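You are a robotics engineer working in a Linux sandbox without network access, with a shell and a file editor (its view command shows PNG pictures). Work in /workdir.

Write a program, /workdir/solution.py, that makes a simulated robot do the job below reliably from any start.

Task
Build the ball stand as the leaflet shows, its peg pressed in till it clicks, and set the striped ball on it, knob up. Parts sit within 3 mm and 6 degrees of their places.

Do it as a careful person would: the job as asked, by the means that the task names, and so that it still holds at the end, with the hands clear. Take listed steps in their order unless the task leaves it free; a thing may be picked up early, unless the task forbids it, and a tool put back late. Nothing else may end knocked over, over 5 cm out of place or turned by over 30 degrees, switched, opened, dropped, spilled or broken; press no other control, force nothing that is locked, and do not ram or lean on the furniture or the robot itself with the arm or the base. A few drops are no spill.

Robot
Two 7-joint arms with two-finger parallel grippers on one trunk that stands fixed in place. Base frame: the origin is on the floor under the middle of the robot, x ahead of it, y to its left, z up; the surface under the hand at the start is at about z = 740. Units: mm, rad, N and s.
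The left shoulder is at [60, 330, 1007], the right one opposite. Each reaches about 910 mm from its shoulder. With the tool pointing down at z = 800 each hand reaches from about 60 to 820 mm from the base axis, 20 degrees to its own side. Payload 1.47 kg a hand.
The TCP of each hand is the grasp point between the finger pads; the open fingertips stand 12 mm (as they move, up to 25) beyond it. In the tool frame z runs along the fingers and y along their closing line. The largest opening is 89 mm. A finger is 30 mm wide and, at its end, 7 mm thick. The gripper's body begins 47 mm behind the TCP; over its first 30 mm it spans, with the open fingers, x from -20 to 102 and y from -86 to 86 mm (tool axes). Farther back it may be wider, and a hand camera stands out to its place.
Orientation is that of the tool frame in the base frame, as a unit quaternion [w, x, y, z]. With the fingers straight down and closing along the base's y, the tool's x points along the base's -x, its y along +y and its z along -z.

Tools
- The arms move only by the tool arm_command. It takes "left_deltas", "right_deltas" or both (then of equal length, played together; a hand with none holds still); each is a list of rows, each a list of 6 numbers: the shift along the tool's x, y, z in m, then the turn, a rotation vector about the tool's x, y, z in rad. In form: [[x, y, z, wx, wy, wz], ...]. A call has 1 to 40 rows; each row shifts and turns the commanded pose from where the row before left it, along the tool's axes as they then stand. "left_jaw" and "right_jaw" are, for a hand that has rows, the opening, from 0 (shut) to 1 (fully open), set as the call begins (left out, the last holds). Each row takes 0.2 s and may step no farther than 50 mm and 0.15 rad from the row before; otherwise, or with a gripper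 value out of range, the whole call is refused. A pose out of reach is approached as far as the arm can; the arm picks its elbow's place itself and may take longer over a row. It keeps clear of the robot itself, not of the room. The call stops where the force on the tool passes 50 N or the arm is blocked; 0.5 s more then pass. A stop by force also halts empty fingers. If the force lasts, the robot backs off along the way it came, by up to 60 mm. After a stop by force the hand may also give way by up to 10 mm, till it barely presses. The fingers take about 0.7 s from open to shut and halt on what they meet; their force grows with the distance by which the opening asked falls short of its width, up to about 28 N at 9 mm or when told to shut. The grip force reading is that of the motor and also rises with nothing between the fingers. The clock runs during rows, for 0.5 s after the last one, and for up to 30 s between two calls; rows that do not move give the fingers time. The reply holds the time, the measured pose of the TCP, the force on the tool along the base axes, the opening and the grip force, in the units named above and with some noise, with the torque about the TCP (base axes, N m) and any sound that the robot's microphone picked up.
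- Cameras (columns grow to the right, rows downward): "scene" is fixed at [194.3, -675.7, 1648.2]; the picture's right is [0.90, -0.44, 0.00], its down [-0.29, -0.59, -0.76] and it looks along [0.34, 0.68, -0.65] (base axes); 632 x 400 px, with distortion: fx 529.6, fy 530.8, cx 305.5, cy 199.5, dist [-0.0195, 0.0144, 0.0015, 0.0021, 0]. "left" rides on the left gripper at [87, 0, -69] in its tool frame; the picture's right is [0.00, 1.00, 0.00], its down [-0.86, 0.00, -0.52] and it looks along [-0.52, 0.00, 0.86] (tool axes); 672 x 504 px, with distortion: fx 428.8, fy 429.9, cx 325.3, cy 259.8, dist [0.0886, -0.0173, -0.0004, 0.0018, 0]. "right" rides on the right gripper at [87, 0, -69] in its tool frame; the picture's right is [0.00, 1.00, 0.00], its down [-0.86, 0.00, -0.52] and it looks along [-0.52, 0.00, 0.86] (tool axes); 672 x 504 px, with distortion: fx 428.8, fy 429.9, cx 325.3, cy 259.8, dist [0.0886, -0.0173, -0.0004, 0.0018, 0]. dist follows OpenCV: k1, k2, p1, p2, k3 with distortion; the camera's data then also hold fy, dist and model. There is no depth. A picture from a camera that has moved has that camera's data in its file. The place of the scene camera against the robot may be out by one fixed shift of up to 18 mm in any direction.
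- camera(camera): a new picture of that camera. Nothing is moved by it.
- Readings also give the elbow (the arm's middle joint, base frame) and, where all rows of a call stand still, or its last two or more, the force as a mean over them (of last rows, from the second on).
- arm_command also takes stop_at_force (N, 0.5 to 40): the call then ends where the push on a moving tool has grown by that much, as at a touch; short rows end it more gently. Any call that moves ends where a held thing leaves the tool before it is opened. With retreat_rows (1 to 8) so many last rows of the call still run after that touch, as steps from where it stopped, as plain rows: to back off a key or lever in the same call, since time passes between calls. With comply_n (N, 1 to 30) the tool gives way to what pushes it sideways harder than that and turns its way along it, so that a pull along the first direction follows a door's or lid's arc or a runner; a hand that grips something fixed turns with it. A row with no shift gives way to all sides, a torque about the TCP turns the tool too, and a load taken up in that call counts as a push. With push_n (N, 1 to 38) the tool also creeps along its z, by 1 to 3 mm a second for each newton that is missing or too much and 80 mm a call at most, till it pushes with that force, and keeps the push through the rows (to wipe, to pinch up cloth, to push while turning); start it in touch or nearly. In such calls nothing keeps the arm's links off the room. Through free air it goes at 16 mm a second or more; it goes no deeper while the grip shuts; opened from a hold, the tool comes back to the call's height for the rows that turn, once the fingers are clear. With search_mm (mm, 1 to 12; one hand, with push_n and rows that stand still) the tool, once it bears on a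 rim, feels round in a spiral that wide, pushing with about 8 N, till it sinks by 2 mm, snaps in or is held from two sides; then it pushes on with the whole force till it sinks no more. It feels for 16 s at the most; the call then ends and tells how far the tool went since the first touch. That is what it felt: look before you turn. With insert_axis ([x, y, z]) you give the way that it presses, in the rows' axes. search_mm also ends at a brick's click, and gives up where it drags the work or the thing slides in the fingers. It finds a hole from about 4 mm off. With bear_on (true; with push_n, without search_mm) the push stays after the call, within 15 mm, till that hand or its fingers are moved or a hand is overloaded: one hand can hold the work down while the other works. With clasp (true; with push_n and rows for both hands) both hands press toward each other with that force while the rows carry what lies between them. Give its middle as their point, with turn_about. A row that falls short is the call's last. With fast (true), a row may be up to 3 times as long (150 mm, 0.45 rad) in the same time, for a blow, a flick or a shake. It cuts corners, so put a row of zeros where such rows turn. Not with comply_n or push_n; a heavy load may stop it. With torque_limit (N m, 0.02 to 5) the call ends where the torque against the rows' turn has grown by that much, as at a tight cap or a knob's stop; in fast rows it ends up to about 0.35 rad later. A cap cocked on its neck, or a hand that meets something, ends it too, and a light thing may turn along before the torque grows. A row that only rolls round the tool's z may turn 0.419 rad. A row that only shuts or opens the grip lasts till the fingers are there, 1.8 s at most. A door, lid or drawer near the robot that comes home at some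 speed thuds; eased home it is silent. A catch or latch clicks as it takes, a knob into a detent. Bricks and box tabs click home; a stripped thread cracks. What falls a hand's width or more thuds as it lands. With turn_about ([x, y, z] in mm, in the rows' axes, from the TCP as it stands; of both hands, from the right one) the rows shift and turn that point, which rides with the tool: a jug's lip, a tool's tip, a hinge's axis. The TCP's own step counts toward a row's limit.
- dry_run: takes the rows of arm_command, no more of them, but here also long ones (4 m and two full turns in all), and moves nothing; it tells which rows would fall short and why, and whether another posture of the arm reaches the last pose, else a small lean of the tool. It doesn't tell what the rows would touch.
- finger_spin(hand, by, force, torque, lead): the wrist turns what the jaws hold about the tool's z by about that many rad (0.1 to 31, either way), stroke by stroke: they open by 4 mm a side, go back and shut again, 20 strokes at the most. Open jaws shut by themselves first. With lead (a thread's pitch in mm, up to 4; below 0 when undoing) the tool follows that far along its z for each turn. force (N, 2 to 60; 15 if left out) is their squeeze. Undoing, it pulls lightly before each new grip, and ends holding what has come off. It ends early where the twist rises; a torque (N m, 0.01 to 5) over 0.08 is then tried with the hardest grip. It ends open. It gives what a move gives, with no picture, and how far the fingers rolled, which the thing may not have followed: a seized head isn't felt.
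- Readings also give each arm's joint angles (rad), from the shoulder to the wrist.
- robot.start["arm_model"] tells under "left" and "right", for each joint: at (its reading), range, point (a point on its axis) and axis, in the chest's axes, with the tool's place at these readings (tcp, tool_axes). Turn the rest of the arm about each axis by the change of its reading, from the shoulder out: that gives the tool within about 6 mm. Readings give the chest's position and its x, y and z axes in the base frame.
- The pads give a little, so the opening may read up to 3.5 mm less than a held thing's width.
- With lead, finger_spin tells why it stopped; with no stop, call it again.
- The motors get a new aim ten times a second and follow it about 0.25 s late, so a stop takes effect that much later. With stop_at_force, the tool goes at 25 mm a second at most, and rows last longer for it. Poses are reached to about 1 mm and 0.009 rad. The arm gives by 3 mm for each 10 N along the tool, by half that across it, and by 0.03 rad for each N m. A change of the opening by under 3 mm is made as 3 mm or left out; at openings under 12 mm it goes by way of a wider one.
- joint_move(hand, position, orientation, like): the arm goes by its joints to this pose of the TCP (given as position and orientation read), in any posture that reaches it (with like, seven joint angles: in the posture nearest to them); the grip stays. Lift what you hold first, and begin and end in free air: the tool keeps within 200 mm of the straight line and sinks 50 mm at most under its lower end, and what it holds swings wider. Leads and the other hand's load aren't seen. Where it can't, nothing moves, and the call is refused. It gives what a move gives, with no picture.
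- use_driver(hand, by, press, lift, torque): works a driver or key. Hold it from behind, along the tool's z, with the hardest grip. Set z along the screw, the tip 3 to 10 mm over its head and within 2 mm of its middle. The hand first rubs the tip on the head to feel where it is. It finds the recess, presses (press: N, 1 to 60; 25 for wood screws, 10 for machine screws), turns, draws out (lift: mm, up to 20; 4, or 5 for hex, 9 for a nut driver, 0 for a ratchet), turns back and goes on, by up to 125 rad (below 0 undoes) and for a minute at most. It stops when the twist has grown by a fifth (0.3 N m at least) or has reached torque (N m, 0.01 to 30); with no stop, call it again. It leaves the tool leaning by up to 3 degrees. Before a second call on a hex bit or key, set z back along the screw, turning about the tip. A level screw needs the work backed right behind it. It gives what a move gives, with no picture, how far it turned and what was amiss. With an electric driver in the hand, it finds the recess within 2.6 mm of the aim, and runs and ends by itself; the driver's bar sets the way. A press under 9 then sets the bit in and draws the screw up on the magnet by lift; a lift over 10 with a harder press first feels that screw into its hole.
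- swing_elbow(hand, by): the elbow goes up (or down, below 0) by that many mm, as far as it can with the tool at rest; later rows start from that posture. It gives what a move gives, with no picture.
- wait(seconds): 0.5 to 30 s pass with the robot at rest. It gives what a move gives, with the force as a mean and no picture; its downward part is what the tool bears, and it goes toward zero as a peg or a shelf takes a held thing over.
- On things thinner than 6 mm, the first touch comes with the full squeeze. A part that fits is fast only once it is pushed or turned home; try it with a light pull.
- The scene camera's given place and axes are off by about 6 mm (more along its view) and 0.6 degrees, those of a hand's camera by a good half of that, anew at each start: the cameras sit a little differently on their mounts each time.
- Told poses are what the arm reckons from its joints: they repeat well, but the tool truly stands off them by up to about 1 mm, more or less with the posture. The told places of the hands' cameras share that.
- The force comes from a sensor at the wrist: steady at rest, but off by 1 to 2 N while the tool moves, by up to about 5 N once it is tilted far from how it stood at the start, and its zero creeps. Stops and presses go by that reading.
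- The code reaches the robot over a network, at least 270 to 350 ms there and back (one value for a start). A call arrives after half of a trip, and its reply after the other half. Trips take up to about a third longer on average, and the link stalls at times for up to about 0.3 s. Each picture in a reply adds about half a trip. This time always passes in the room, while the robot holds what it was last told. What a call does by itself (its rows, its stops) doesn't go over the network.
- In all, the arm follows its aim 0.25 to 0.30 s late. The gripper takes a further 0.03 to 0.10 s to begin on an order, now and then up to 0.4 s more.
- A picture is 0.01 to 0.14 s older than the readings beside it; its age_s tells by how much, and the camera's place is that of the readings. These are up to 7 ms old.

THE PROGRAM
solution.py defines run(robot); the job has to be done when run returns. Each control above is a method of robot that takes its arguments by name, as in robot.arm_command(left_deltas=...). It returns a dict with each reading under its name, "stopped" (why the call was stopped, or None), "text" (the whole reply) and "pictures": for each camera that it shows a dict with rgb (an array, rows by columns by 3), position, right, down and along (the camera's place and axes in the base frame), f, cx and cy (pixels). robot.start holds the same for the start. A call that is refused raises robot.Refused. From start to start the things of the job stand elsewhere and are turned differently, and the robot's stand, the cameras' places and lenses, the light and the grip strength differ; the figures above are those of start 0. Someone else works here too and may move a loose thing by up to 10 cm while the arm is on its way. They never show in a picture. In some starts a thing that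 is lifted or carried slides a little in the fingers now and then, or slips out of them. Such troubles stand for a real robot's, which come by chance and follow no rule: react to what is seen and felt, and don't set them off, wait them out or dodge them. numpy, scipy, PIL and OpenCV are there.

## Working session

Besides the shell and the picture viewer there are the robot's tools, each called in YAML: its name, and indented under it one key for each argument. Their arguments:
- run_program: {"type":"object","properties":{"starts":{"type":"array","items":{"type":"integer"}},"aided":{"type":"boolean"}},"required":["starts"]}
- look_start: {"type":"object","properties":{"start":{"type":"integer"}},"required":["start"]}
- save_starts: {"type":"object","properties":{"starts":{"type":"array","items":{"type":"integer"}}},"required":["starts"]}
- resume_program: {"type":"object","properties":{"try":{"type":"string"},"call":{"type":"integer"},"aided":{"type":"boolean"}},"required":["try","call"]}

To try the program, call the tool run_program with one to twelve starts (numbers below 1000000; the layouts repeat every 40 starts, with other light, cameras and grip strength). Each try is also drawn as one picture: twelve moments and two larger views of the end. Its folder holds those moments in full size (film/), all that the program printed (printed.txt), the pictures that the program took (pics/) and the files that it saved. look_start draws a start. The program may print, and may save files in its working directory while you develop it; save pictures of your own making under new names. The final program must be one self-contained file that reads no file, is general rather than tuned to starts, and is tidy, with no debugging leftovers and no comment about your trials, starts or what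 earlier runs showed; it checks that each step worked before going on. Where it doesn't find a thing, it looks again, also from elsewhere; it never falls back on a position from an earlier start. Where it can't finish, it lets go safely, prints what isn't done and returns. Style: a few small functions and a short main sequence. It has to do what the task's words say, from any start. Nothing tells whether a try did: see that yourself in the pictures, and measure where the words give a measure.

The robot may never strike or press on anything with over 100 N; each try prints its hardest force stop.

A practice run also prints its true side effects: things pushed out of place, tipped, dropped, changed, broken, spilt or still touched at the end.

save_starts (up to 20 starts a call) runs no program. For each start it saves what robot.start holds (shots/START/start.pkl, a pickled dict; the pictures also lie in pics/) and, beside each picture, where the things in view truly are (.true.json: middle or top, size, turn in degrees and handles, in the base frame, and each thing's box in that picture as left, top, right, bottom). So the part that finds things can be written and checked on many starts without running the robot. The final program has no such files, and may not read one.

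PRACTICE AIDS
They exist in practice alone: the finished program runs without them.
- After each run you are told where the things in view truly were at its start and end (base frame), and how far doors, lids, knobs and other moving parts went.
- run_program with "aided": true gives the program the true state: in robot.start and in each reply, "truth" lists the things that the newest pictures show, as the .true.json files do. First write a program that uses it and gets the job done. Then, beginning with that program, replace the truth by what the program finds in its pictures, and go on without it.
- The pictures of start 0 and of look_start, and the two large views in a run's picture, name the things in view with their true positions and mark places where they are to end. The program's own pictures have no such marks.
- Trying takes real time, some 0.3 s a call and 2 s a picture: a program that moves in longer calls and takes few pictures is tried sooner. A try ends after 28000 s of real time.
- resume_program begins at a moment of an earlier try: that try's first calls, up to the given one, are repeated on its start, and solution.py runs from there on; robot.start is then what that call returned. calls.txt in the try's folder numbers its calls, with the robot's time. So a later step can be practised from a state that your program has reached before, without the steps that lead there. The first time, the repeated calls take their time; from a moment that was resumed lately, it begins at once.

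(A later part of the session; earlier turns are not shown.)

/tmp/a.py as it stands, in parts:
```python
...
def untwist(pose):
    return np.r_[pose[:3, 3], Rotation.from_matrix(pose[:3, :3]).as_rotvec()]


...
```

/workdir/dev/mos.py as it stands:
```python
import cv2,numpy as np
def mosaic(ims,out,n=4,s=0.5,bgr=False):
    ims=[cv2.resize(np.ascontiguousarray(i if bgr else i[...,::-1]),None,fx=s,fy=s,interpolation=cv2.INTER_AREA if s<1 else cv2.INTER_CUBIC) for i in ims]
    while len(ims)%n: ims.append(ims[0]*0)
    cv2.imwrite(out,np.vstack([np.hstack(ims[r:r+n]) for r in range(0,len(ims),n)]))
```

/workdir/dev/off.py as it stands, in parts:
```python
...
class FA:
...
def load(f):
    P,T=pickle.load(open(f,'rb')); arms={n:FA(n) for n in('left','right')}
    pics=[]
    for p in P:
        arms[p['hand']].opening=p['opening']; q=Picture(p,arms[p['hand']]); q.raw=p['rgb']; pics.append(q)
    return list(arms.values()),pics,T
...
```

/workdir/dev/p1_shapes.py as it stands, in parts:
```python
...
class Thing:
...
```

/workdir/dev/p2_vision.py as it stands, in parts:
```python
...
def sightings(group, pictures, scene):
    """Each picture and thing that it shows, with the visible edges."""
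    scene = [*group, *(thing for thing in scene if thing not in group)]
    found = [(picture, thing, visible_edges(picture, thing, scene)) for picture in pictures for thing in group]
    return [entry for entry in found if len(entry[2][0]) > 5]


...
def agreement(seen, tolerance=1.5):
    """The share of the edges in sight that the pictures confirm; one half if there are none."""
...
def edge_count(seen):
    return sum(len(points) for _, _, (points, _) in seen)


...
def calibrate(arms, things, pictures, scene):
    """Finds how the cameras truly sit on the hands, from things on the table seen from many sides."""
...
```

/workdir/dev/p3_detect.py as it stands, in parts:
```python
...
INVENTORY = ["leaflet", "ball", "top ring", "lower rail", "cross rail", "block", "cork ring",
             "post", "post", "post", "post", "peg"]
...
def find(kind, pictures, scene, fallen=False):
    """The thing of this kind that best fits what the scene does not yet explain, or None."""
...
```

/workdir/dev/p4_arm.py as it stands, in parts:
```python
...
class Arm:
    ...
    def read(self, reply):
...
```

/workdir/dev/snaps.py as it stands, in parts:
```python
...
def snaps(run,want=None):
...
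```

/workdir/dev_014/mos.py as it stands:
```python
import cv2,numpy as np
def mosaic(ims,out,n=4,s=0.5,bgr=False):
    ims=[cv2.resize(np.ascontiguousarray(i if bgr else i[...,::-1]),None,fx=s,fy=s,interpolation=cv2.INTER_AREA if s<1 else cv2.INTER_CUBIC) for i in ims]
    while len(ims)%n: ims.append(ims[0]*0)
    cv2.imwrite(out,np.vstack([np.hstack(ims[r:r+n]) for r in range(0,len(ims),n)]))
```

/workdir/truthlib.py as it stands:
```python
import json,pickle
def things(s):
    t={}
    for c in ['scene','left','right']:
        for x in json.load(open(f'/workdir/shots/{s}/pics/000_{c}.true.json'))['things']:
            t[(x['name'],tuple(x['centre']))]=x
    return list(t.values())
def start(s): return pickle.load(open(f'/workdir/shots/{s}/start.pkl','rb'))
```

```bash
cd /workdir/dev; cat p5_plan.py; sed -n 1,260p p6_job.py
```

```text
# ---------------------------------------------------------------- grasps

@dataclass(eq=False)
class Grasp:
    pose: np.ndarray  # of the tool, in the thing's frame
    width: float
    cost: float
    seats: bool  # whether the part can be fitted to the stand in this grasp

    def holds(self, opening):
        return abs(opening - self.width) < max(3.5, self.width / 6)


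# Where each kind can be pinched, the best first: a frame with y along the closing line, the width, how far the
# fingertips may pass that point, and a cost.
RAIL_PINCHES = [(shift(x, 0, 12) @ turn(X, a), width, 8, cost + a / 90) for x, cost in ((30, 0), (64, 3))
                for a, width in ((0, 20), (90, 24))]
PINCHES = {
    "lower rail": RAIL_PINCHES,
    "cross rail": RAIL_PINCHES,
    "peg": [(shift(z=28), 16, 7, 0), (shift(z=9), 6.9, 6, 12)],
    "post": [(shift(z=z) @ turn(Z, a), 18, 12, cost + a / 90) for z, cost in ((62, 0), (38, 4), (12, 8))
             for a in (0, 90)],
    "top ring": [(turn(Z, a) @ shift(0, 50, 5), 34.3, 3.5, cost) for a, cost in ((45, 0), (15, 3), (75, 3))],
    "ball": [(shift(z=63), 17.6, 10, 0)],
}
FOLDS = {"lower rail": 2, "cross rail": 2, "peg": 24, "post": 2, "top ring": 4, "ball": 24}
SLACK = 16  # how much wider than a thing the fingers are opened round it
HOVER = 80  # how far the tool stands back for a look


def alike(kind, poses):
    """All the poses that look the same as the given ones."""
    return np.array([pose @ turn(Z, 360 * i / FOLDS[kind]) for pose in poses for i in range(FOLDS[kind])])


def shows_the_joint(kind, pose):
    """Whether the camera, in this grasp, sees where the part meets the stand."""
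    slant = angle(pose[:3, 2], -Z)
    if kind == "peg":
        return 25 < slant < 45 and pose[2, 0] < 0
    return slant < 21 and (kind != "cross rail" or inverse(pose)[0, 3] > 0) or kind in ("lower rail", "ball")


@functools.cache
def grasps(kind):
    """The grasps at which the gripper itself stays clear of the thing."""
    found = []
    for frame, width, deepest, cost in PINCHES[kind]:
        points = gripper_points(round(width + 7))[::3]
        for pitch, flip, side, share in itertools.product(range(0, 360, 10), (0, 180), (0, -9, 9), (1, 0.7, 0.4, 0.15)):
            pose = frame @ turn(Y, pitch) @ turn(Z, flip) @ shift(side, 0, share * deepest - fingertip(width))
            if nearness(apply(pose, points), [(SHAPES[kind], np.eye(4))], 3).min() > 1:
                seats = cost == 0 and shows_the_joint(kind, pose)
                blind = SHAPES[kind].distance((pose @ CAMERA)[:3, 3]) < 40
                found.append(Grasp(pose, width, cost + abs(side) / 6 + 4 * (1 - share) + 4 * blind, seats))
    return found


def room(poses, points, obstacles, limit=15.0):
    """The least gap between the points, carried through the poses, and the obstacles."""
    gap = limit
    for pose in poses:
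        gap = min(gap, nearness(apply(pose, points), obstacles, limit).min())
        if gap < 2:
            break
    return gap


def crowding(tool, opening, obstacles):
    """A cost for how narrowly the gripper gets to the pose and away; infinite if it does not."""
    points = gripper_points(round(opening))
    if apply(tool, points)[:, 2].min() < TABLE + 1.2:
        return np.inf
    gap = room([tool, *(move(tool, d) for d in (25, 50, HOVER) for move in (backed, raised))], points, obstacles)
    return np.inf if gap < 2 else 12 / gap - 0.8


def stations(arm, poses, choices):
    """The tool's pose and a first cost for each pose of a thing (rows) and each grasp (columns)."""
    tools = poses[:, None] @ np.array([grasp.pose for grasp in choices])
    tip = np.array([fingertip(grasp.width) for grasp in choices])
    half = np.array([grasp.width + SLACK for grasp in choices]) / 2 + 7
    up = tools[..., 2, :]
    lowest = up[..., 3] + tip * up[..., 2] - 15 * np.abs(up[..., 0]) - half * np.abs(up[..., 1])
    return tools, np.where(lowest > TABLE + 1.2, arm.strain(tools), np.inf)


@dataclass(eq=False)
class Target:
    poses: list  # any of which will do
    base: list = ()  # the things that will carry the part, if not the table
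    entry: float = 0  # how far above its place the part first meets them
    final: bool = False


@dataclass(eq=False)
class Move:
    thing: Thing
    target: Target
    arm: Arm
    grasp: Grasp
    pick: np.ndarray  # poses of the thing
    place: np.ndarray
    cost: float


def moves(arms, thing, target, obstacles):
    """Yields ways to take the thing to the target in one grasp, the best first.

    The costly check for collisions is made only for the candidate that is best so far.
    """
    if not target.poses:
        return
    choices = [grasp for grasp in grasps(thing.kind) if grasp.seats or not target.final]
    ends = alike(thing.kind, [thing.pose]), alike(thing.kind, target.poses)
    tables = [[np.concatenate(column, axis=1) for column in zip(*(stations(arm, poses, choices) for arm in arms))]
              for poses in ends]
    base = np.tile([grasp.cost for grasp in choices], len(arms))
    total = base + sum(cost.min(axis=0) for _, cost in tables)
    checked = set()
    while np.isfinite(total.min()) and len(checked) < 1500:
        column = total.argmin()
        grasp, rows = choices[column % len(choices)], [cost[:, column].argmin() for _, cost in tables]
        end = next((end for end in (0, 1) if (end, rows[end], column) not in checked), None)
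        if end is None:
            arm = arms[column // len(choices)]
            yield Move(thing, target, arm, grasp, ends[0][rows[0]], ends[1][rows[1]], total[column])
            base += 3 * (np.abs(total - total[column]) < 1.5)
            base[column] = np.inf
            total = base + sum(cost.min(axis=0) for _, cost in tables)
        else:
            tools, cost = tables[end]
            checked.add((end, rows[end], column))
            cost[rows[end], column] += crowding(tools[rows[end], column], grasp.width + SLACK, obstacles)
            total[column] = base[column] + sum(cost[:, column].min() for _, cost in tables)


def within_reach(move):
    start, end = move.pick @ move.grasp.pose, move.place @ move.grasp.pose
    return move.arm.reaches(raised(backed(start, HOVER), 40), start, raised(start, 100), raised(end, 100), end,
                            backed(end, HOVER))


# ---------------------------------------------------------------- the work cell

class Cell:
    """The two arms and what is known of the things on the table."""

    def __init__(self, robot):
        self.arms = [Arm(robot, name) for name in ("left", "right")]
        self.things = []
        self.stand = []  # the parts that sit in their places
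        self.site = None  # where the stand is built
        self.shifted = []  # the things that were put down short of the stand, once for each time
        self.calibrated = self.clicked = False

    def of(self, kind):
        return [thing for thing in self.things if thing.kind == kind]

    def obstacles(self, *but):
        return [thing.solid for thing in self.things if thing not in but]


def travel(cell, arm, goal, **options):
    """Goes up, across over everything and down to the goal. A load is kept low, lest it fall far."""
    points = gripper_points(round(arm.opening if arm.held else WIDEST))[::3]
    if arm.held:
        points = np.r_[points, apply(arm.hold, arm.held.shape.surface)]

    def safe_level(pose):
        above_table = apply(pose, points)[:, 2].min() - TABLE
        lift = 30 - above_table if arm.held else max(130 - above_table, 0)
        while lift < 300 and room([raised(pose, lift)], points, cell.obstacles(arm.held), 28) < 28:
            lift += 10
        return pose[2, 3] + lift
    path = arm.route(goal)
    levels = maximum_filter1d([safe_level(pose) for pose in path], 3)
    arm.go(*(raised(pose, level - pose[2, 3]) for pose, level in zip(path, levels)), goal, **options)


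def park(cell, arm):
    if apart(arm.pose, arm.home)[0] > 5:
        travel(cell, arm, arm.home, opening=WIDEST)
        arm.reset_posture()


# The left camera's places, with the tool's yaw and pitch; the right one's are their mirror images.
VIEWS = [((420, 270, 1140), 180, 20), ((480, 340, 1140), 180, 31), ((720, 340, 1140), 180, 31),
         ((700, 220, 1140), 215, 40), ((720, 70, 1140), 180, 31), ((480, 70, 1140), 180, 31),
         ((420, 110, 1140), 180, 20), ((400, 170, 1090), 20, 0), ((590, 30, 1050), 90, 0), ((620, 400, 1050), 270, 0)]


def photograph(cell, aside):
    """Pictures of the whole table from both hands' cameras, with the views shifted aside by so much."""
    pictures = []
    for arm in cell.arms:
        park(cell, arm)
    for arm in cell.arms:
        for (x, y, z), yaw, pitch in VIEWS:
            facing = turn(Z, yaw * arm.side) @ turn(Y, pitch + 180)
            eye = np.array([x - aside / 2, (y + aside) * arm.side, z])
            arm.go(shift(*(eye - apply(facing, CAMERA[:3, 3]))) @ facing)
            pictures.append(arm.look())
        park(cell, arm)
    return pictures


def still_there(cell, pictures):
    """Fits the known things anew and returns those that the pictures confirm.

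    The stand is fitted as one body. Parts that are locked into it count as confirmed with it, and the others only
    move on their own if they are plainly elsewhere.
    """
    capped = any(ring.pose[2, 3] > TABLE + 60 for ring in cell.of("top ring"))
    locked = ["lower rail", "peg"] + ["cross rail"] * cell.clicked + ["post"] * capped
    intact = cell.stand and fit(cell.stand, pictures, cell.things, ON_TABLE, (12, 6, 3, 2)) > 0.6
    for thing in cell.things:
        fast = intact and thing in cell.stand and thing.kind != "ball"
        if thing.kind == "leaflet" or fast and thing.kind in locked:
            yield thing
        elif STILL(thing, (recheck if fast else refit)(thing, pictures, cell.things)) > 0.47:
            yield thing


def find_on_stand(cell, pictures):
    """Looks for missing parts in their places above the lower rail, where the search of the table does not reach."""
    for kind, rail in itertools.product(missing(cell.things), cell.of("lower rail")):
        places = [rail.pose @ place for place in ON_LOWER_RAIL.get(kind, [])]
        trials = [Thing(kind, place) for place in places if not any(sits(part, place, 9) for part in cell.of(kind))]
        scores = [refit(trial, pictures, cell.things) for trial in trials]
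        LOG('on stand', kind, scores)
        if max(scores, default=0) > 0.6:
            cell.things.append(trials[np.argmax(scores)])


def recognise(cell, pictures):
    """Brings what is known of the things up to date with the pictures."""
    find_on_stand(cell, pictures)
    cell.things = list(still_there(cell, pictures))
    cell.stand, found = [part for part in cell.stand if part in cell.things], []
    for kind in missing(cell.things):
        thing = find(kind, pictures, cell.things + found, fallen=cell.calibrated)
        found += [thing] if thing else []
    cell.things += found
    parts = [thing for thing in found if thing.kind not in ("ball", "leaflet")]
    if not cell.calibrated and len(parts) > 3:
        calibrate(cell.arms, parts, pictures, cell.things)
        cell.calibrated = True
        for arm in cell.arms: LOG('mount', untwist(arm.mount) * [1, 1, 1, 57.3, 57.3, 57.3])
    settle_doubts([thing for thing in cell.things if thing not in cell.stand], pictures, cell.things)
    for thing in found:
        if STILL(thing, refit(thing, pictures, cell.things)) < 0.5 and thing.kind != "leaflet":
            cell.things.remove(thing)
    find_on_stand(cell, pictures)
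    for t in cell.things: LOG('THING', t.kind, P(t.pose), 'new' if t in found else '', VS(t))
    for p in pictures: SNAP(p, cell.things, 'survey', bool(missing(cell.things)) or len(_pics) > 24)


def survey(cell):
    """Looks over the whole table, and again from elsewhere if something is missing."""
    pictures = []
    for aside in (0, 60):
        pictures += photograph(cell, aside)
        recognise(cell, pictures)
        if not missing(cell.things):
            return
    lacking = [kind for kind in missing(cell.things) if kind in PINCHES]
    if lacking:
        raise Trouble("not found: " + ", ".join(lacking))


# ---------------------------------------------------------------- the leaflet's steps

HELD_FAST = ("peg", "post", "top ring")
PEG_TRAVEL = 9  # from where the peg first sticks to its click
ON_LOWER_RAIL = {"peg": [shift(z=5 + PEG_TRAVEL), shift(z=5)], "top ring": [shift(z=74)], "ball": [shift(z=116)],
                 "post": [turn(Z, a) @ shift(NECK) for a in range(0, 360, 90)]}
ENTRY = {"cross rail": 12, "peg": 10, "post": 24, "top ring": 10, "ball": 0}


def free_spots(cell, thing):
    """A few roomy places for the thing, within easy reach of both arms."""
    grid = np.stack(np.meshgrid(np.arange(380, 660, 10.0), np.arange(-330, 331, 10.0)), -1).reshape(-1, 2)
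    levels = np.array([np.c_[grid, np.full(len(grid), TABLE + height)] for height in (5, 50)])
    gap = nearness(levels, cell.obstacles(thing), 200).min(axis=0)
    cost = np.maximum(thing.shape.radius + 70 - gap, 0) / 10 + np.linalg.norm(grid - [450, 0], axis=1) / 100
    for _ in range(3):
        spot = grid[cost.argmin()]
        cost[np.linalg.norm(grid - spot, axis=1) < 70] = np.inf
        yield spot


def ring_place(posts):
    pins = np.array([apply(post.pose, 74 * Z) for post in posts])
    spokes = (pins - pins.mean(axis=0)) @ [1, 1j, 0]
    return shift(*pins.mean(axis=0)) @ turn(Z, np.angle(np.sum(spokes ** 4), deg=True) / 4)


def nest(ring):
    """Where the upright ball sits in a ring."""
    bore, _, _, top, _, _ = ring.shape.turned[0]
    return shift(*apply(ring.pose, (top + np.sqrt(SHAPES["ball"].sphere ** 2 - bore ** 2)) * Z))


def steps(cell):
    """The leaflet's steps after the first: the kind of part, its place and the things that carry it."""
    (lower,), (cross,), (ring,), posts = (cell.of(kind) for kind in ("lower rail", "cross rail", "top ring", "post"))
    yield "cross rail", lower.pose @ turn(Z, 90), [lower]
    yield "peg", raised(cross.pose, 5), [cross]
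    for rail, side in itertools.product((lower, cross), (1, -1)):
        yield "post", rail.pose @ shift(side * NECK), [rail]
    yield "top ring", ring_place(posts), posts
    yield "ball", nest(ring), [ring]


def sits(thing, place, distance, degrees=4):
    """Whether the thing is at the place, in any of the turns that look alike."""
    spin = wrap(heading((inverse(place) @ thing.pose)[:3, 0]) * FOLDS[thing.kind]) / FOLDS[thing.kind]
    point = thing.shape.middle * (thing.kind != "ball")
    return (np.linalg.norm(apply(thing.pose, point) - apply(place, point)) < distance
            and angle(thing.pose[:3, 2], place[:3, 2]) < degrees and abs(spin) < 2 * degrees)


def take_stock(cell):
    """Notes which parts sit in the stand, and returns the steps that are still to do."""
    seated, to_do = cell.stand, []
    cell.stand = [rail for rail in cell.of("lower rail") if tilt(rail.pose) < 4]
    for kind, place, base in steps(cell):
        part = next((part for part in cell.of(kind) if sits(part, place, 4 if part in seated else 2.5)), None)
        if part and all(thing in cell.stand for thing in base) and (cell.clicked or kind != "peg"):
            part.pose = place if kind in HELD_FAST else part.pose
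            cell.stand.append(part)
        else:
            to_do.append((kind, place, base))
    return to_do


# ---------------------------------------------------------------- choosing the next move

def lying_on(cell, thing):
    """The loose parts that the thing would meet if it were lifted."""
    def meets(other):
        outside = thing.surface[nearness(thing.surface, [other.solid], 1) > -2]
        return nearness(outside + np.arange(6, 130, 8)[:, None, None] * Z, [other.solid], 1).min(initial=1) < -2
    return [other for other in cell.things if other.kind in PINCHES and other is not thing and meets(other)]


def in_the_way(cell, part):
    """The loose parts that lie on this one or keep the gripper from it, the likeliest first."""
    def frees(thing):
        return any(moves(cell.arms, part, Target([part.pose]), cell.obstacles(part, thing)))
    near = {thing: np.linalg.norm(thing.middle - part.middle) for thing in cell.things
            if thing.kind in PINCHES and thing is not part}
    return lying_on(cell, part) or sorted((t for t in near if near[t] < 220), key=lambda t: (not frees(t), near[t]))


def stopovers(cell, thing):
    """Targets at which the thing can be let go for a while: for the ball a ring first, then the table."""
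    if thing.kind == "ball":
        rings = [ring for ring in cell.stand if ring.kind == "top ring"] + cell.of("cork ring")
        for slant, ring in itertools.product(range(0, 81, 20), rings):
            yaws = range(0, 360, 30) if slant else [0]
            yield Target([nest(ring) @ turn(Z, yaw) @ turn(Y, slant) for yaw in yaws], [ring])
    rests = RESTS[thing.kind] + [ON_END] * ("rail" in thing.kind)
    for rest, spot in itertools.product(rests, list(free_spots(cell, thing))):
        poses = [on_table(*spot, yaw) @ rest for yaw in range(0, 360, 45)]
        yield Target([pose for pose in poses
                      if nearness(apply(pose, thing.shape.surface), cell.obstacles(thing)).min() > 8])


def awry(kind, pose):
    """How far a thing is from upright. A rail on its side is farther than one on its end."""
    return tilt(pose) + 30 * abs(pose[2, 1]) * ("rail" in kind)


def narrowed(target, test):
    return Target([pose for pose in target.poses if test(pose)], target.base)


def detours(cell, part, target):
    """Stopovers from which the part can be taken on to the target in a new grasp, the easiest first."""
    def best(pose, goal):
        return next(moves(cell.arms, Thing(part.kind, pose), goal, cell.obstacles(part)), None)
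    for stopover in stopovers(cell, part):
        poses = [pose for pose in stopover.poses if not sits(part, pose, 15, 10)] if best(part.pose, stopover) else []
        ways = [(best(part.pose, Target([pose], stopover.base)), best(pose, target)) for pose in poses]
        for there, onward in sorted(filter(all, ways), key=lambda way: way[0].cost + way[1].cost):
            if within_reach(onward):
                yield there.target


def options(cell, kind, target):
    """Things and targets that would further a step, the most direct first."""
    stand = cell.stand if kind != "lower rail" else []
    parts = [part for part in cell.of(kind) if part not in stand]
    intruders = [thing for thing in lying_on(cell, Thing(kind, target.poses[0])) if thing not in [*parts, *target.base]]
    intruders = [thing for thing in intruders if thing not in stand or thing.pose[2, 3] > TABLE + 30]
    free = [part for part in parts if not intruders and not lying_on(cell, part)]
    for part in free:
        yield part, target
    for part in free:
```

```bash
cd /workdir/dev; sed -n 260,560p p6_job.py
```

```text
    for part in free:
        for stopover in detours(cell, part, target):
            yield part, stopover
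    for part in free:
        for stopover in stopovers(cell, part):
            yield part, narrowed(stopover, lambda pose: awry(kind, pose) < awry(kind, part.pose) - 20)
    for thing in intruders or [*free, *(t for part in parts for t in in_the_way(cell, part) if t not in stand)]:
        for stopover in stopovers(cell, thing) if cell.shifted.count(thing) < 3 and not lying_on(cell, thing) else []:
            yield thing, narrowed(stopover, lambda pose: np.linalg.norm((pose - thing.pose)[:3, 3]) > 50)


def plan(cell, kind, target):
    """The first of the options that an arm can carry out, or None."""
    for thing, goal in options(cell, kind, target):
        for move in itertools.islice(moves(cell.arms, thing, goal, cell.obstacles(thing)), 6):
            LOGMOVE(move)
            if within_reach(move):
                return move
    return None


# ---------------------------------------------------------------- handling

PADS = shift(z=15)  # where things are pinched, in the tool frame
NUDGES = [(0, 0), (0, 0), (-1, 0), (1, 0), (0, 0.8), (0, -0.8), (-2, 0), (2, 0)]  # along the tool's x and y, try by try


def track(cell, group, picture, leeway, reaches=(12, 6, 3, 2), least=0.3, frame=None):
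    """Follows things in a near picture, unless it shows too little of them."""
    before = [t.pose for t in group]; score = -1.0
    if edge_count(sightings(group, [picture], cell.things)) > 40:
        score = fit(group, [picture], cell.things, leeway, reaches, frame)
        LOG('track', [t.kind for t in group], float(score), D(before[0], group[0].pose), VS(group[0]))
        if score < least:
            SNAP(picture, cell.things, 'not there')
            raise Trouble(f"the {group[0].kind} is not where it should be")


def take(cell, move):
    """Closes in on the thing by sight, grips it, notes how it sits in the fingers and lifts it."""
    arm, thing, grasp = move.arm, move.thing, move.grasp
    thing.pose, leeway = move.pick, ROLLING if thing.kind == "ball" else ON_TABLE
    travel(cell, arm, backed(thing.pose @ grasp.pose, HOVER), opening=grasp.width + SLACK)
    for distances in ((45,), (6, 0)):
        picture = arm.look()
        track(cell, [thing], picture, leeway, least=0.45)
        SNAP(picture, cell.things, 'hover')
        for distance in distances:
            arm.approach(backed(thing.pose @ grasp.pose, distance), 8)
    move.pick = thing.pose
    picture = arm.look()
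    track(cell, [thing], picture, leeway, (6, 3, 2))
    SNAP(picture, cell.things, 'before')
    if apart(arm.pose, thing.pose @ grasp.pose)[0] > 4:
        raise Trouble(f"the fingers did not get round the {thing.kind}")
    arm.grip(0)
    if not grasp.holds(arm.opening):
        raise Trouble(f"the fingers did not close on the {thing.kind}")
    picture = arm.look()
    miss = untwist(inverse(arm.pose) @ thing.pose @ grasp.pose)
    thing.pose = arm.pose @ twist(miss * [1, 0, 1, 0, 1, 0]) @ inverse(grasp.pose)
    track(cell, [thing], picture, leeway if thing.kind in ("ball", "top ring") else SLIDING, (6, 3, 2), 0)
    track(cell, [thing], picture, ACROSS_PADS, (6, 3, 2), 0, arm.pose @ PADS)
    SNAP(picture, cell.things, 'gripped')
    arm.held, arm.hold = thing, inverse(arm.pose) @ thing.pose
    LOG('hold', untwist(arm.hold @ grasp.pose) * [1, 1, 1, 57.3, 57.3, 57.3])
    arm.go(raised(arm.pose, 30))
    DROP(cell, arm, thing)


def check_hold(cell, move, picture):
    """Finds how the part sits in the fingers by now: it may have sagged and swung between the pads."""
    arm, thing, start = move.arm, move.thing, move.thing.pose
    down = -(arm.pose + move.pick @ move.grasp.pose)[2]
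    frame = arm.pose @ PADS @ turn(Y, heading((down[2], down[0])))
    leeway, gain = (FREE, 0.04) if thing.kind == "top ring" else (ALONG_PADS, 0.1)
    for pitch, sag in itertools.product((0, -7, 7, -15, 15), (0, 3, 6)):
        slid = frame @ shift(z=sag) @ turn(Y, pitch) @ inverse(frame) @ start
        score = adopt(thing, slid, [picture], cell.things, leeway, frame, 0.3, gain)
        if score > 0.62:
            break
    track(cell, [thing], picture, ACROSS_PADS, (3, 2), 0, arm.pose @ PADS)
    arm.hold = inverse(arm.pose) @ thing.pose
    LOG('held', float(score), VS(thing))
    if score < 0.35:
        SNAP(picture, cell.things, 'slid')
        raise Trouble(f"the {thing.kind} has slid in the fingers")


def take_aim(cell, move):
    """Looks at the part in the fingers and at the things that will carry it."""
    if not move.grasp.holds(move.arm.opening):
        raise Trouble(f"the {move.thing.kind} has slid in the fingers")
    picture, base = move.arm.look(), move.target.base
    if edge_count(sightings([move.thing], [picture], cell.things)) > 40:
        check_hold(cell, move, picture)
    if base:
        track(cell, cell.stand if base[0] in cell.stand else base, picture, ON_TABLE)
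    if base and "rail" in base[0].kind:
        track(cell, base, picture, ON_TABLE, (3, 2), 0)
    SNAP(picture, cell.things, 'aim')


def deliver(cell, move):
    """Carries the part to its target and lowers it until it is home, with new aim if it sticks.
    Returns its place."""
    arm, target = move.arm, move.target
    anchor = target.base[0] if target.base else Thing("table", np.eye(4))
    relative = inverse(anchor.pose) @ move.place

    def tool(height, nudge=(0, 0)):
        return raised(anchor.pose @ relative @ inverse(arm.hold), height) @ shift(*nudge)
    travel(cell, arm, tool(target.entry + 35))
    take_aim(cell, move)
    for attempt, nudge in enumerate(NUDGES):
        arm.approach(tool(target.entry + 10), 15)
        take_aim(cell, move)
        for height in (6, 2.5):
            arm.approach(tool(target.entry + height, nudge), 15)
        left = arm.bear_down(tool(0, nudge), 10 if target.entry else 4)
        LOG('SEAT', move.thing.kind, attempt, float(left), D(tool(0), arm.pose))
        if left < (target.entry / 2 + 1 if target.entry else 3 + 2 * attempt):
            if left > 2.2 and target.entry and move.thing.kind != "peg":
                arm.bear_down(tool(0), 22)
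            return anchor.pose @ relative
        arm.go(raised(arm.pose, max(target.entry + 8 - left, 5)))
    raise Trouble(f"the {move.thing.kind} does not go into its place")


def put_back(cell, move):
    """Sets the held thing down gently where it was taken from."""
    arm, tool = move.arm, move.pick @ inverse(move.arm.hold)
    with contextlib.suppress(Trouble):
        travel(cell, arm, raised(tool, 45))
    if arm.held:
        arm.play(arm.route(raised(arm.pose, TABLE - 8 - move.thing.surface[:, 2].min()))[1:], stop_at_force=4)


def release(move):
    move.arm.held = None
    move.arm.grip(move.grasp.width + SLACK)
    move.arm.go(backed(move.arm.pose, HOVER))


def transfer(cell, move):
    """Takes a thing to its target and sees that it stays there. After a setback, the hand is left empty."""
    thing = move.thing
    cell.stand = [part for part in cell.stand if part is not thing]
    try:
        take(cell, move)
        place = deliver(cell, move)
    except (Trouble, move.arm.robot.Refused):
        move.grasp.cost += 1
        if move.arm.held:
            put_back(cell, move)
        raise
    finally:
        release(move)
    picture, thing.pose = move.arm.look(), place
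    if move.target.final and move.target.base:
        track(cell, [*cell.stand, thing], picture, ON_TABLE)
    if move.target.final and thing.kind in HELD_FAST:
        track(cell, [thing], picture, FIXED, least=0.35)
    else:
        track(cell, [thing], picture, ROLLING if thing.kind == "ball" else ON_TABLE, least=0.45)
    LOG('RESULT', thing.kind, D(place, thing.pose), VS(thing))
    SNAP(picture, cell.things, 'after')
    FAKE(move)
    park(cell, move.arm)


def press_peg(cell, peg, cross):
    """Presses the peg home with the shut fingers."""
    def tool(yaw, height):
        return tool_pose(apply(cross.pose, (5 + peg.shape.high[2] + fingertip(0) + height) * Z), yaw)
    arm, yaw = min(itertools.product(cell.arms, range(0, 360, 30)), key=lambda way:
                   way[0].strain(tool(way[1], 0)) + crowding(tool(way[1], 0), 0, cell.obstacles(peg)))
    travel(cell, arm, tool(yaw, 60), opening=0)
    picture = arm.look()
    track(cell, [*cell.stand, peg], picture, ON_TABLE)
    arm.approach(tool(yaw, 20), 15)
    left = arm.bear_down(tool(yaw, 0), 28)
    LOG('PRESS', float(left))
    cell.clicked = bool(abs(left) < 2.5)
    peg.pose = raised(cross.pose, 5 if cell.clicked else 5 + left)
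    arm.go(raised(arm.pose, 60))
    picture = arm.look()
    track(cell, [*cell.stand, peg], picture, ON_TABLE)
    SNAP(picture, cell.things, 'pressed')
    park(cell, arm)
    if not cell.clicked:
        raise Trouble("the peg did not click home")


def raking_poses(centre, bearing):
    """Poses of the shut fingers just above the table, beside a ball and at this bearing from it."""
    for radius, spin, way, lean in itertools.product((66, 70, 74), (0, 180), range(0, 360, 15), range(0, 50, 5)):
        tip = apply(on_table(*centre[:2], bearing), radius * X)
        pose = tool_pose(tip, bearing + spin, np.radians(lean) * turn(Z, way)[:3, 0])
        yield radius, raised(backed(pose, fingertip(0)), 4 + 15 * abs(pose[2, 0]) + 7 * abs(pose[2, 1]))


def swing_knob(cell, ball):
    """Rakes the knob of a tipped ball round toward the nearer arm, which can then grasp it."""
    centre, facing = ball.pose[:3, 3], heading(ball.pose[:3, 2])
    arm = min(cell.arms, key=lambda arm: np.linalg.norm(arm.shoulder - centre))
    sweep, poses = np.clip(wrap(heading(arm.shoulder - centre) - facing), -60, 60), []
    for bearing in facing + np.linspace(-26, abs(sweep) - 12, 8) * np.sign(sweep):
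        obstacles = cell.obstacles(ball) + [(SHAPES["sphere"], ball.pose) if poses else ball.solid]
        ranked = sorted(((arm.strain(pose) + radius / 3 + (apart(pose, poses[-1])[1] / 10 if poses else 0), pose)
                         for radius, pose in raking_poses(centre, bearing)), key=lambda entry: entry[0])
        pose = next((pose for cost, pose in ranked if cost < np.inf and crowding(pose, 0, obstacles) < np.inf), None)
        if pose is None or poses and apart(pose, poses[-1])[1] > 45:
            break
        poses.append(pose)
    for p in poses: LOG('SWING', facing, P(p), np.linalg.norm((p @ shift(z=24.5))[:2, 3] - centre[:2]))
    if len(poses) > 3 and arm.reaches(backed(poses[0], HOVER), *poses):
        travel(cell, arm, backed(poses[0], HOVER), opening=0)
        picture = arm.look()
        track(cell, [ball], picture, ROLLING)
        SNAP(picture, cell.things, 'swing')
        poses = [shift(*(ball.pose[:2, 3] - centre[:2])) @ pose for pose in poses]
        arm.approach(poses[0], 8)
        arm.play(arm.route(*poses)[1:], stop_at_force=8)
        arm.go(raised(backed(arm.pose, HOVER), 20))


# ---------------------------------------------------------------- the job

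def advance(cell, kind, target):
    """Makes one move that brings a part of this kind nearer to its target."""
    move, (ball,) = plan(cell, kind, target), cell.of("ball")
    if not move:
        if tilt(ball.pose) > 100:
            swing_knob(cell, ball)
        raise Trouble(f"no grasp brings the {kind} to its place as things lie")
    try:
        transfer(cell, move)
    except Trouble:
        cell.things.remove(move.thing)  # it has to be found anew
        raise
    if not move.target.final:
        cell.shifted.append(move.thing)


def work_on(cell, kind, place, base):
    """Takes the next action toward one of the leaflet's steps; the lower rail is laid out before all others."""
    (lower,), (peg,) = cell.of("lower rail"), cell.of("peg")
    astray = cell.site is None or np.linalg.norm(lower.pose[:2, 3] - cell.site) > 25
    if not cell.stand or kind == "cross rail" and astray:
        cell.site = next(free_spots(cell, lower))
        advance(cell, "lower rail", Target([on_table(*cell.site, yaw) for yaw in (45, -45)], final=True))
    elif kind == "peg" and sits(peg, raised(place, PEG_TRAVEL), PEG_TRAVEL + 3, 15):
        press_peg(cell, peg, base[0])
    else:
        advance(cell, kind, Target([raised(place, PEG_TRAVEL * (kind == "peg"))], base, ENTRY[kind], final=True))


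def give_up(cell, robot, to_do):
    with contextlib.suppress(Trouble, robot.Refused):
        for arm in cell.arms:
            park(cell, arm)
    print("Not done:", ", ".join(kind for kind, _, _ in to_do) or "the check of all the steps")


def run(robot):
    """Works through the steps. The whole table is looked over first, last, and after each setback."""
    cell, to_do, setbacks = Cell(robot), [], 0
    SETUP(robot)
    for _ in range(60):
        try:
            if setbacks or not to_do:
                survey(cell)
                to_do = take_stock(cell)
            if not to_do:
                print("The stand is built and the ball sits on it.")
                return
            work_on(cell, *to_do[0])
            to_do, setbacks = take_stock(cell), 0
        except (Trouble, robot.Refused) as trouble:
            LOG('TROUBLE', trouble)
            print(f"Setback: {trouble}.")
            setbacks += 1
        if setbacks > 8 or OVERTIME():
            break
    give_up(cell, robot, to_do)
```

```bash
cd /workdir/dev; cat t_cal.py; echo ------; cat t_rec.py; echo ------; cat snaps.py; echo -----; cat dbg.py tail_dbg.py; ls ../runs | tail -40
```

```text
import sys
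exec(open('snaps.py').read().split("if __name__")[0])
for f in ['p4_arm','p5_plan','p6_job']: exec(compile(open(f+'.py').read(),f,'exec'))
LOG=lambda *a:None
run=sys.argv[1]
S=snaps(run,lambda i,d:i<20 and d['tag']=='survey'); pics=list(S.values()); things=pics[0].things
parts=[t for t in things if t.kind not in('ball','leaflet')]
for i,p in S.items():
    s=sightings(parts,[p],things); print(i,edge_count(s),'%.2f'%agreement(s),end=' | ')
mosaic([np.ascontiguousarray(draw(S[i],parts,1)) for i in (3,7,8,9,17,18)],'../v/m.png',3,1)
------
# offline first survey from the snaps of runs
import sys
exec(open('snaps.py').read().split("if __name__")[0])
for f in ['p4_arm','p5_plan','p6_job']: exec(compile(open(f+'.py').read(),f,'exec'))
import resource
LOG=lambda *a:print(*[round(x,2) if isinstance(x,float) else x for x in a]) if a[0] in('find',) else None
SNAP=lambda *a:None; P=lambda p:p[:3,3]; VS=lambda t:''; _pics=[]
def mem(tag): print(tag, resource.getrusage(resource.RUSAGE_SELF).ru_maxrss//1024,'MB', round(time.process_time(),1),'s')
for run in sys.argv[1:]:
    S=snaps(run,lambda i,d:i<20 and d['tag']=='survey'); pics=list(S.values()); old=pics[0].things
    arms={n:FA(n) for n in('left','right')}
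    for p in pics: p.arm=arms[p.arm.name]; p.raw=None
    c=Cell.__new__(Cell); c.arms=list(arms.values()); c.things=[]; c.stand=[]; c.calibrated=c.clicked=False
    print(run,'edge',table_edge(pics,[p.covered([],5) for p in pics]))
    recognise(c,pics); print('missing',missing(c.things))
    print([ (t.kind, round(min([np.linalg.norm(t.middle-o.middle) for o in old if o.kind==t.kind],default=-1),2)) for t in c.things]); mem('done')
------
# usage: snaps.py run out.png scale idx...   (overlay of model edges on the snapped pictures)
exec(open('/workdir/dev/off.py').read())
def snaps(run,want=None):
    out={}
    with open(f'/workdir/runs/{run}/snaps.pkl','rb') as f:
        while True:
            try: i,d=pickle.load(f)
            except EOFError: break
            if want is not None and not (want(i,d) if callable(want) else i in want): continue
            d['rgb']=cv2.imdecode(d['rgb'],1)[...,::-1]
            a=FA(d['hand']); a.opening=d['opening']; a.mount=d['mount']
            p=Picture(d,a); p.raw=d['rgb']; p.tag=d['tag']; p.things=[Thing(k,q) for k,q in d['things']]
            out[i]=p
    return out
if __name__=='__main__':
    idx=[int(i) for i in sys.argv[4:]]; S=snaps(sys.argv[1],idx); s=float(sys.argv[3])
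    ims=[]
    for i in idx:
        p=S[i]; im=np.ascontiguousarray(draw(p,[t for t in p.things if t.kind!='leaflet'],max(s,1)))
        cv2.putText(im,f'{i} {p.tag}',(5,25),0,0.9,(255,255,255),2); ims.append(im)
    mosaic(ims,sys.argv[2],min(len(ims),max(1,int(2100/(672*s)))),min(s,1))
-----


import pickle, time as _time
np.set_printoptions(suppress=True, precision=2, linewidth=200)
_log = open('log.txt', 'w'); _pics = []; _t0 = _time.time(); _truth = [None]
KIND={'lower rail':'lower rail','cross rail':'cross rail','slotted post':'post','top ring':'top ring','peg block':'block','cork ring':'cork ring','locking peg':'peg','striped ball':'ball','leaflet':'leaflet'}
def LOG(*a):
    print('%4d' % (_time.time() - _t0), *[round(x, 2) if isinstance(x, float) else x for x in a], file=_log, flush=True)
_recent = []
def KEEP(picture, data):
    picture.index = len(_pics); _pics.append(1)
    d = dict(data); d.update(hand=picture.arm.name, opening=picture.arm.opening)
    d['rgb'] = cv2.imencode('.png', data['rgb'][..., ::-1])[1]
    picture.data = d
    LOG('picture', picture.index)
def SNAP(picture, things, tag='', keep=True):
    d = dict(picture.data); d.update(mount=picture.arm.mount, things=[(t.kind, t.pose.copy()) for t in things], tag=tag)
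    if not keep: d['rgb'] = cv2.imencode('.jpg', cv2.imdecode(d['rgb'], 1), [cv2.IMWRITE_JPEG_QUALITY, 97])[1]
    with open('snaps.pkl', 'ab') as f: pickle.dump((picture.index, d), f)
def LOGCALL(arm, goal, opening, options):
    r = arm.reply; n = arm.name
    extra = [l for l in r['text'].split('\n') if not l.startswith(('left_', 'right_', 'time_s', 'chest', 'stopped', 'left joints', 'right joints'))]
    LOG('  call', n[0], r['time_s'], arm.pose[:3, 3].round(1), 'err', (untwist(inverse(goal) @ arm.pose) * [1, 1, 1, 57.3, 57.3, 57.3]).round(1), 'F', r[n + '_wrist_force'], 'open', r[n + '_opening'], r[n + '_grip_force'],
        ' '.join(str(v) for k, v in options.items() if 'jaw' not in k), (r['stopped'] or '').replace('the force on the tool changed by as much as was asked', 'touch').split('; the commanded')[0][:200], [e[:200] for e in extra] or '')
def P(pose):
    return '%s yaw %.1f tilt %.1f' % (pose[:3, 3].round(2), heading(pose[:3, 0]), angle(pose[:3, 2], Z))
def D(a, b):
    return untwist(inverse(a) @ b) * [1, 1, 1, 57.3, 57.3, 57.3]
def LOGMOVE(m):
    a, b = m.pick @ m.grasp.pose, m.place @ m.grasp.pose
    LOG('MOVE', m.thing.kind, m.arm.name, 'final' if m.target.final else 'stop', 'cost %.1f' % m.cost, m.pick[:3, 3].round(), 'tilt %.0f lean %.0f ->' % (tilt(m.pick), 180 - tilt(a)), m.place[:3, 3].round(), 'tilt %.0f lean %.0f' % (tilt(m.place), 180 - tilt(b)))
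def VS(thing):
    for T in _recent[:-21:-1]:
        c = [x for x in T if KIND.get(x['name']) == thing.kind]
        if c:
            x = min(c, key=lambda x: np.linalg.norm(thing.middle - x['centre']))
            if thing.kind == 'post' and np.linalg.norm(thing.middle - x['centre']) > 25: continue
            e = (heading(thing.pose[:3, 0]) - x['yaw'] + 45) % 90 - 45
            return '| vs truth %s yaw %.1f tilt %.1f/%.1f' % ((thing.middle - x['centre']).round(1), e, tilt(thing.pose), x['tilt'])
    return ''
def STILL(thing, score):
    LOG('still', thing.kind, float(score), VS(thing)); return score
DROPS = []
def DROP(cell, arm, thing):
    if thing.kind in DROPS:
        DROPS.remove(thing.kind); arm.go(raised(arm.pose, 40)); arm.held = None
        arm.play(arm.route(shift(-30, 0, 60) @ arm.pose)[1:], 60); LOG('DROPPED', thing.kind)
        raise Trouble('test drop of the ' + thing.kind)
FAKES = []
def FAKE(move):
    if move.target.final and move.thing.kind in FAKES:
        FAKES.remove(move.thing.kind); raise Trouble('test: forget the ' + move.thing.kind)
def SETUP(robot):
    import os
    LOG('cwd', os.getcwd())
    rail = [t for t in robot.start.get('truth', []) if t['name'] == 'lower rail']
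    LOG(rail)
    if rail and np.linalg.norm(np.array(rail[0]['centre'][:2]) - TESTAT) < 3: FAKES.extend(['cross rail', 'peg', 'post', 'top ring', 'ball'])
TESTAT = [0, 0]
def OVERTIME():
    return _time.time() - _t0 > 6000


_run = run
def run(robot):
    for n in ('left', 'right'):
        if n not in robot.start.get('pictures', {}): robot.start.setdefault('pictures', {})[n] = robot.camera(camera=n)['pictures'][n]
    _run(robot)
024_start127
024_start128
024_start133
024_start136
025_start140
025_start141
025_start145
025_start149
025_start151
025_start155
025_start158
025_start161
025_start167
025_start170
025_start176
025_start179
026_start151
026_start176
026_start191
026_start202
026_start204
026_start207
026_start211
026_start215
026_start219
026_start223
026_start230
026_start235
027_start242
027_start249
027_start253
027_start254
027_start258
027_start266
027_start267
027_start273
027_start274
027_start276
027_start277
027_start278
```

```bash
cd /workdir/dev; cat off.py; grep -m14 -E "THING|mount" ../runs/027_start277/log.txt; ls ../runs/027_start277; ls ../runs | wc -l; df -h /workdir | tail -1
```

```text
import pickle,glob,time,sys,os
import numpy as np
np.set_printoptions(suppress=True,precision=2,linewidth=150)
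for f in ['p0_head','p1_shapes','p2_vision','p3_detect']:
    if os.path.exists(f'/workdir/dev/{f}.py'): exec(compile(open(f'/workdir/dev/{f}.py').read(),f,'exec'))
sys.path.insert(0,'/workdir');sys.path.insert(0,'/workdir/dev')
from mos import mosaic
import truthlib
class FA:
    def __init__(s,n): s.name=n;s.mount=np.eye(4);s.opening=88.8;s.camera=CAMERA
def load(f):
    P,T=pickle.load(open(f,'rb')); arms={n:FA(n) for n in('left','right')}
    pics=[]
    for p in P:
        arms[p['hand']].opening=p['opening']; q=Picture(p,arms[p['hand']]); q.raw=p['rgb']; pics.append(q)
    return list(arms.values()),pics,T
KIND={'lower rail':'lower rail','cross rail':'cross rail','slotted post':'post','top ring':'top ring','peg block':'block','cork ring':'cork ring','locking peg':'peg','striped ball':'ball','leaflet':'leaflet'}
def from_truth(T):
    out=[]
    for t in T:
        k=KIND.get(t['name'])
        if k is None or k=='leaflet' or (k=='ball' and t['tilt']>2): continue
        th=Thing(k,on_table(*t['centre'][:2],t['yaw'])@RESTS[k][0])
        if k=='ball': th.pose[2,3]=t['centre'][2]-13
        out.append(th)
    return out
def draw(pic,things,s=1,crop=None):
    im=cv2.resize(np.clip(255*(pic.raw/np.percentile(pic.raw,99.7))**0.8,0,255).astype('uint8'),None,fx=s,fy=s,interpolation=cv2.INTER_CUBIC)
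    for t in things:
        e=visible_edges(pic,t,things)
        if len(e[0]):
            for u,v in pic.project(apply(t.pose,e[0]))[0]: cv2.circle(im,(int((u+.5)*s),int((v+.5)*s)),0 if s<2 else 1,(0,255,255) if t.kind!='cross rail' else (255,0,255),-1)
    return im
D=lambda a,b:untwist(inverse(a)@b); STILL=lambda t,s:s
 343 mount [-1.99  1.48 -1.1   0.32 -0.51  0.21]
 343 mount [-2.36 -0.04 -3.07  0.   -0.16 -0.28]
 544 THING leaflet [728.38 224.31 740.  ] yaw 8.2 tilt 27.0 new | vs truth [-28.4  -7.1  -0.9] yaw 0.2 tilt 27.0/0.0
 544 THING ball [ 652.43 -157.41  797.92] yaw 0.0 tilt 0.2 new | vs truth [ 0.1 -2.4 -0.1] yaw 16.0 tilt 0.2/0.0
 544 THING top ring [ 704.78 -170.99  740.  ] yaw 41.2 tilt 0.0 new | vs truth [-1.2 -2.  -0. ] yaw 0.2 tilt 0.0/0.0
 544 THING lower rail [446.29  84.45 740.01] yaw 38.8 tilt 0.0 new | vs truth [-0.7 -2.5  0. ] yaw -0.2 tilt 0.0/0.0
 544 THING cross rail [575.7   77.14 740.  ] yaw 97.7 tilt 0.0 new | vs truth [-0.3 -2.9  0. ] yaw -0.3 tilt 0.0/0.0
 544 THING block [ 524.44 -107.55  740.01] yaw -0.0 tilt 0.0 new | vs truth [-0.6 -2.5  0. ] yaw -0.0 tilt 0.0/0.0
 544 THING cork ring [ 574.39 -267.33  740.01] yaw 0.5 tilt 0.0 new | vs truth [-0.6 -2.3  0. ] yaw 0.5 tilt 0.0/0.0
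 544 THING post [470.   234.55 740.  ] yaw -11.7 tilt 0.0 new | vs truth [-1.  -3.5 -0. ] yaw 0.3 tilt 0.0/0.0
 544 THING post [628.1  238.67 740.  ] yaw 21.3 tilt 0.0 new | vs truth [-0.9 -3.3 -0. ] yaw 0.3 tilt 0.0/0.0
 544 THING post [545.16 283.35 740.  ] yaw 78.6 tilt 0.0 new | vs truth [-0.8 -3.6 -0. ] yaw -1.4 tilt 0.0/0.0
 544 THING post [588.65 217.67 740.  ] yaw 81.1 tilt 0.0 new | vs truth [-0.3 -3.3 -0. ] yaw -0.9 tilt 0.0/0.0
 544 THING peg [675.92  13.91 748.  ] yaw 11.8 tilt 90.0 new | vs truth [-1.2 -2.6  0. ] yaw 9.8 tilt 90.0/91.0
calls.txt
film
film.png
log.txt
pics
printed.txt
snaps.pkl
solution.py
126
/dev/vda        252G   15G   67G  18% /
```

```bash
cd /workdir/dev; mkdir -p cache; cat > t_pre.py <<'EOF'
# caches what the first survey finds before the calibration
import sys,re
exec(open('snaps.py').read().split("if __name__")[0])
for f in ['p4_arm','p5_plan','p6_job']: exec(compile(open(f+'.py').read(),f,'exec'))
LOG=lambda *a:None
for run in sys.argv[1:]:
    S=snaps(run,lambda i,d:i<20 and d['tag']=='survey'); pics=list(S.values())
    # truth from the first THING lines
    first={}
    with open(f'/workdir/runs/{run}/snaps.pkl','rb') as f: i,d=pickle.load(f); old=[Thing(k,q) for k,q in d['things']]
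    lines=[l for l in open(f'/workdir/runs/{run}/log.txt') if ' THING ' in l][:len(old)]
    truth=[]
    for t,l in zip(old,lines):
        m=re.search(r'vs truth \[([^\]]*)\]',l)
        if m: truth.append((t.kind,t.middle-np.array(m.group(1).split(),float)))
    arms={n:FA(n) for n in('left','right')}
    for p in pics: p.arm=arms[p.arm.name]; p.raw=None
    found=[]
    for kind in INVENTORY:
        t=find(kind,pics,found); found+=[t] if t else []
    pickle.dump(([(t.kind,t.pose) for t in found],truth),open(f'cache/{run}.pkl','wb'))
    print(run,len(found),len(truth),round(time.process_time()),flush=True)
EOF
R=$(ls ../runs | grep -E '^02[567]'); A=$(echo "$R" | awk 'NR%2'); B=$(echo "$R" | awk '!(NR%2)')
export OMP_NUM_THREADS=1 OPENBLAS_NUM_THREADS=1
(python t_pre.py $A > /tmp/a.txt 2>&1 & python t_pre.py $B > /tmp/b.txt 2>&1; wait); cat /tmp/a.txt /tmp/b.txt
```

```text
Still running in the background as job /tmp/bash_jobs.1000/e9b94ca0a4cd (pid 15844).
```

```bash
cat /tmp/a.txt /tmp/b.txt
```

```text
025_start140 12 12 71
025_start145 12 12 141
025_start151 12 12 220
025_start158 12 12 292
025_start167 12 12 367
025_start176 12 10 440
026_start151 12 12 518
026_start191 12 12 590
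026_start204 12 12 666
026_start211 12 12 746
026_start219 12 12 816
026_start230 11 11 889
027_start242 12 12 950
027_start253 12 12 1021
027_start258 12 12 1093
025_start141 12 12 72
025_start149 12 12 142
025_start155 12 12 218
025_start161 12 12 292
025_start170 12 12 368
025_start179 12 12 440
026_start176 12 12 511
026_start202 12 12 586
026_start207 12 12 661
026_start215 12 12 732
026_start223 12 12 804
026_start235 12 12 879
027_start249 12 11 947
027_start254 12 12 1019
027_start266 12 12 1089
```

```bash
cd /workdir/dev; cat > t_cal2.py <<'EOF'
# compares calibrations on cached first surveys: t_cal2.py variantfile run...
import sys
exec(open('snaps.py').read().split("if __name__")[0])
LOG=lambda *a:None
if sys.argv[1]!='-': exec(open(sys.argv[1]).read())
EXTRA=os.environ.get('EXTRA')
for run in sys.argv[2:]:
    S=snaps(run,lambda i,d:i<20 and d['tag']=='survey'); pics=list(S.values())
    found,truth=pickle.load(open(f'cache/{run}.pkl','rb')); things=[Thing(k,q) for k,q in found]
    arms={n:FA(n) for n in('left','right')}
    for p in pics: p.arm=arms[p.arm.name]
    parts=[t for t in things if t.kind not in('ball','leaflet')]
    t0=time.process_time()
    calibrate(list(arms.values()),parts,pics,things)
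    err=[min((t.middle-c for k,c in truth if k==t.kind),key=np.linalg.norm) for t in parts if any(k==t.kind for k,c in truth)]
    err=np.array([e for e in err if np.linalg.norm(e)<12])
    ag=[agreement(s) for s in (sightings(parts,[p],things) for p in pics) if edge_count(s)>150]
    print(run,'bias',err.mean(0)[:2],'max %.1f'%np.linalg.norm(err[:,:2],axis=1).max(),'agree min %.2f mean %.3f'%(min(ag),np.mean(ag)),*[untwist(a.mount)*[1,1,1,57.3,57.3,57.3] for a in arms.values()],'%.0fs'%(time.process_time()-t0),flush=True)
EOF
sleep 200; cat /tmp/a.txt /tmp/b.txt | wc -l
```

```text
36
```

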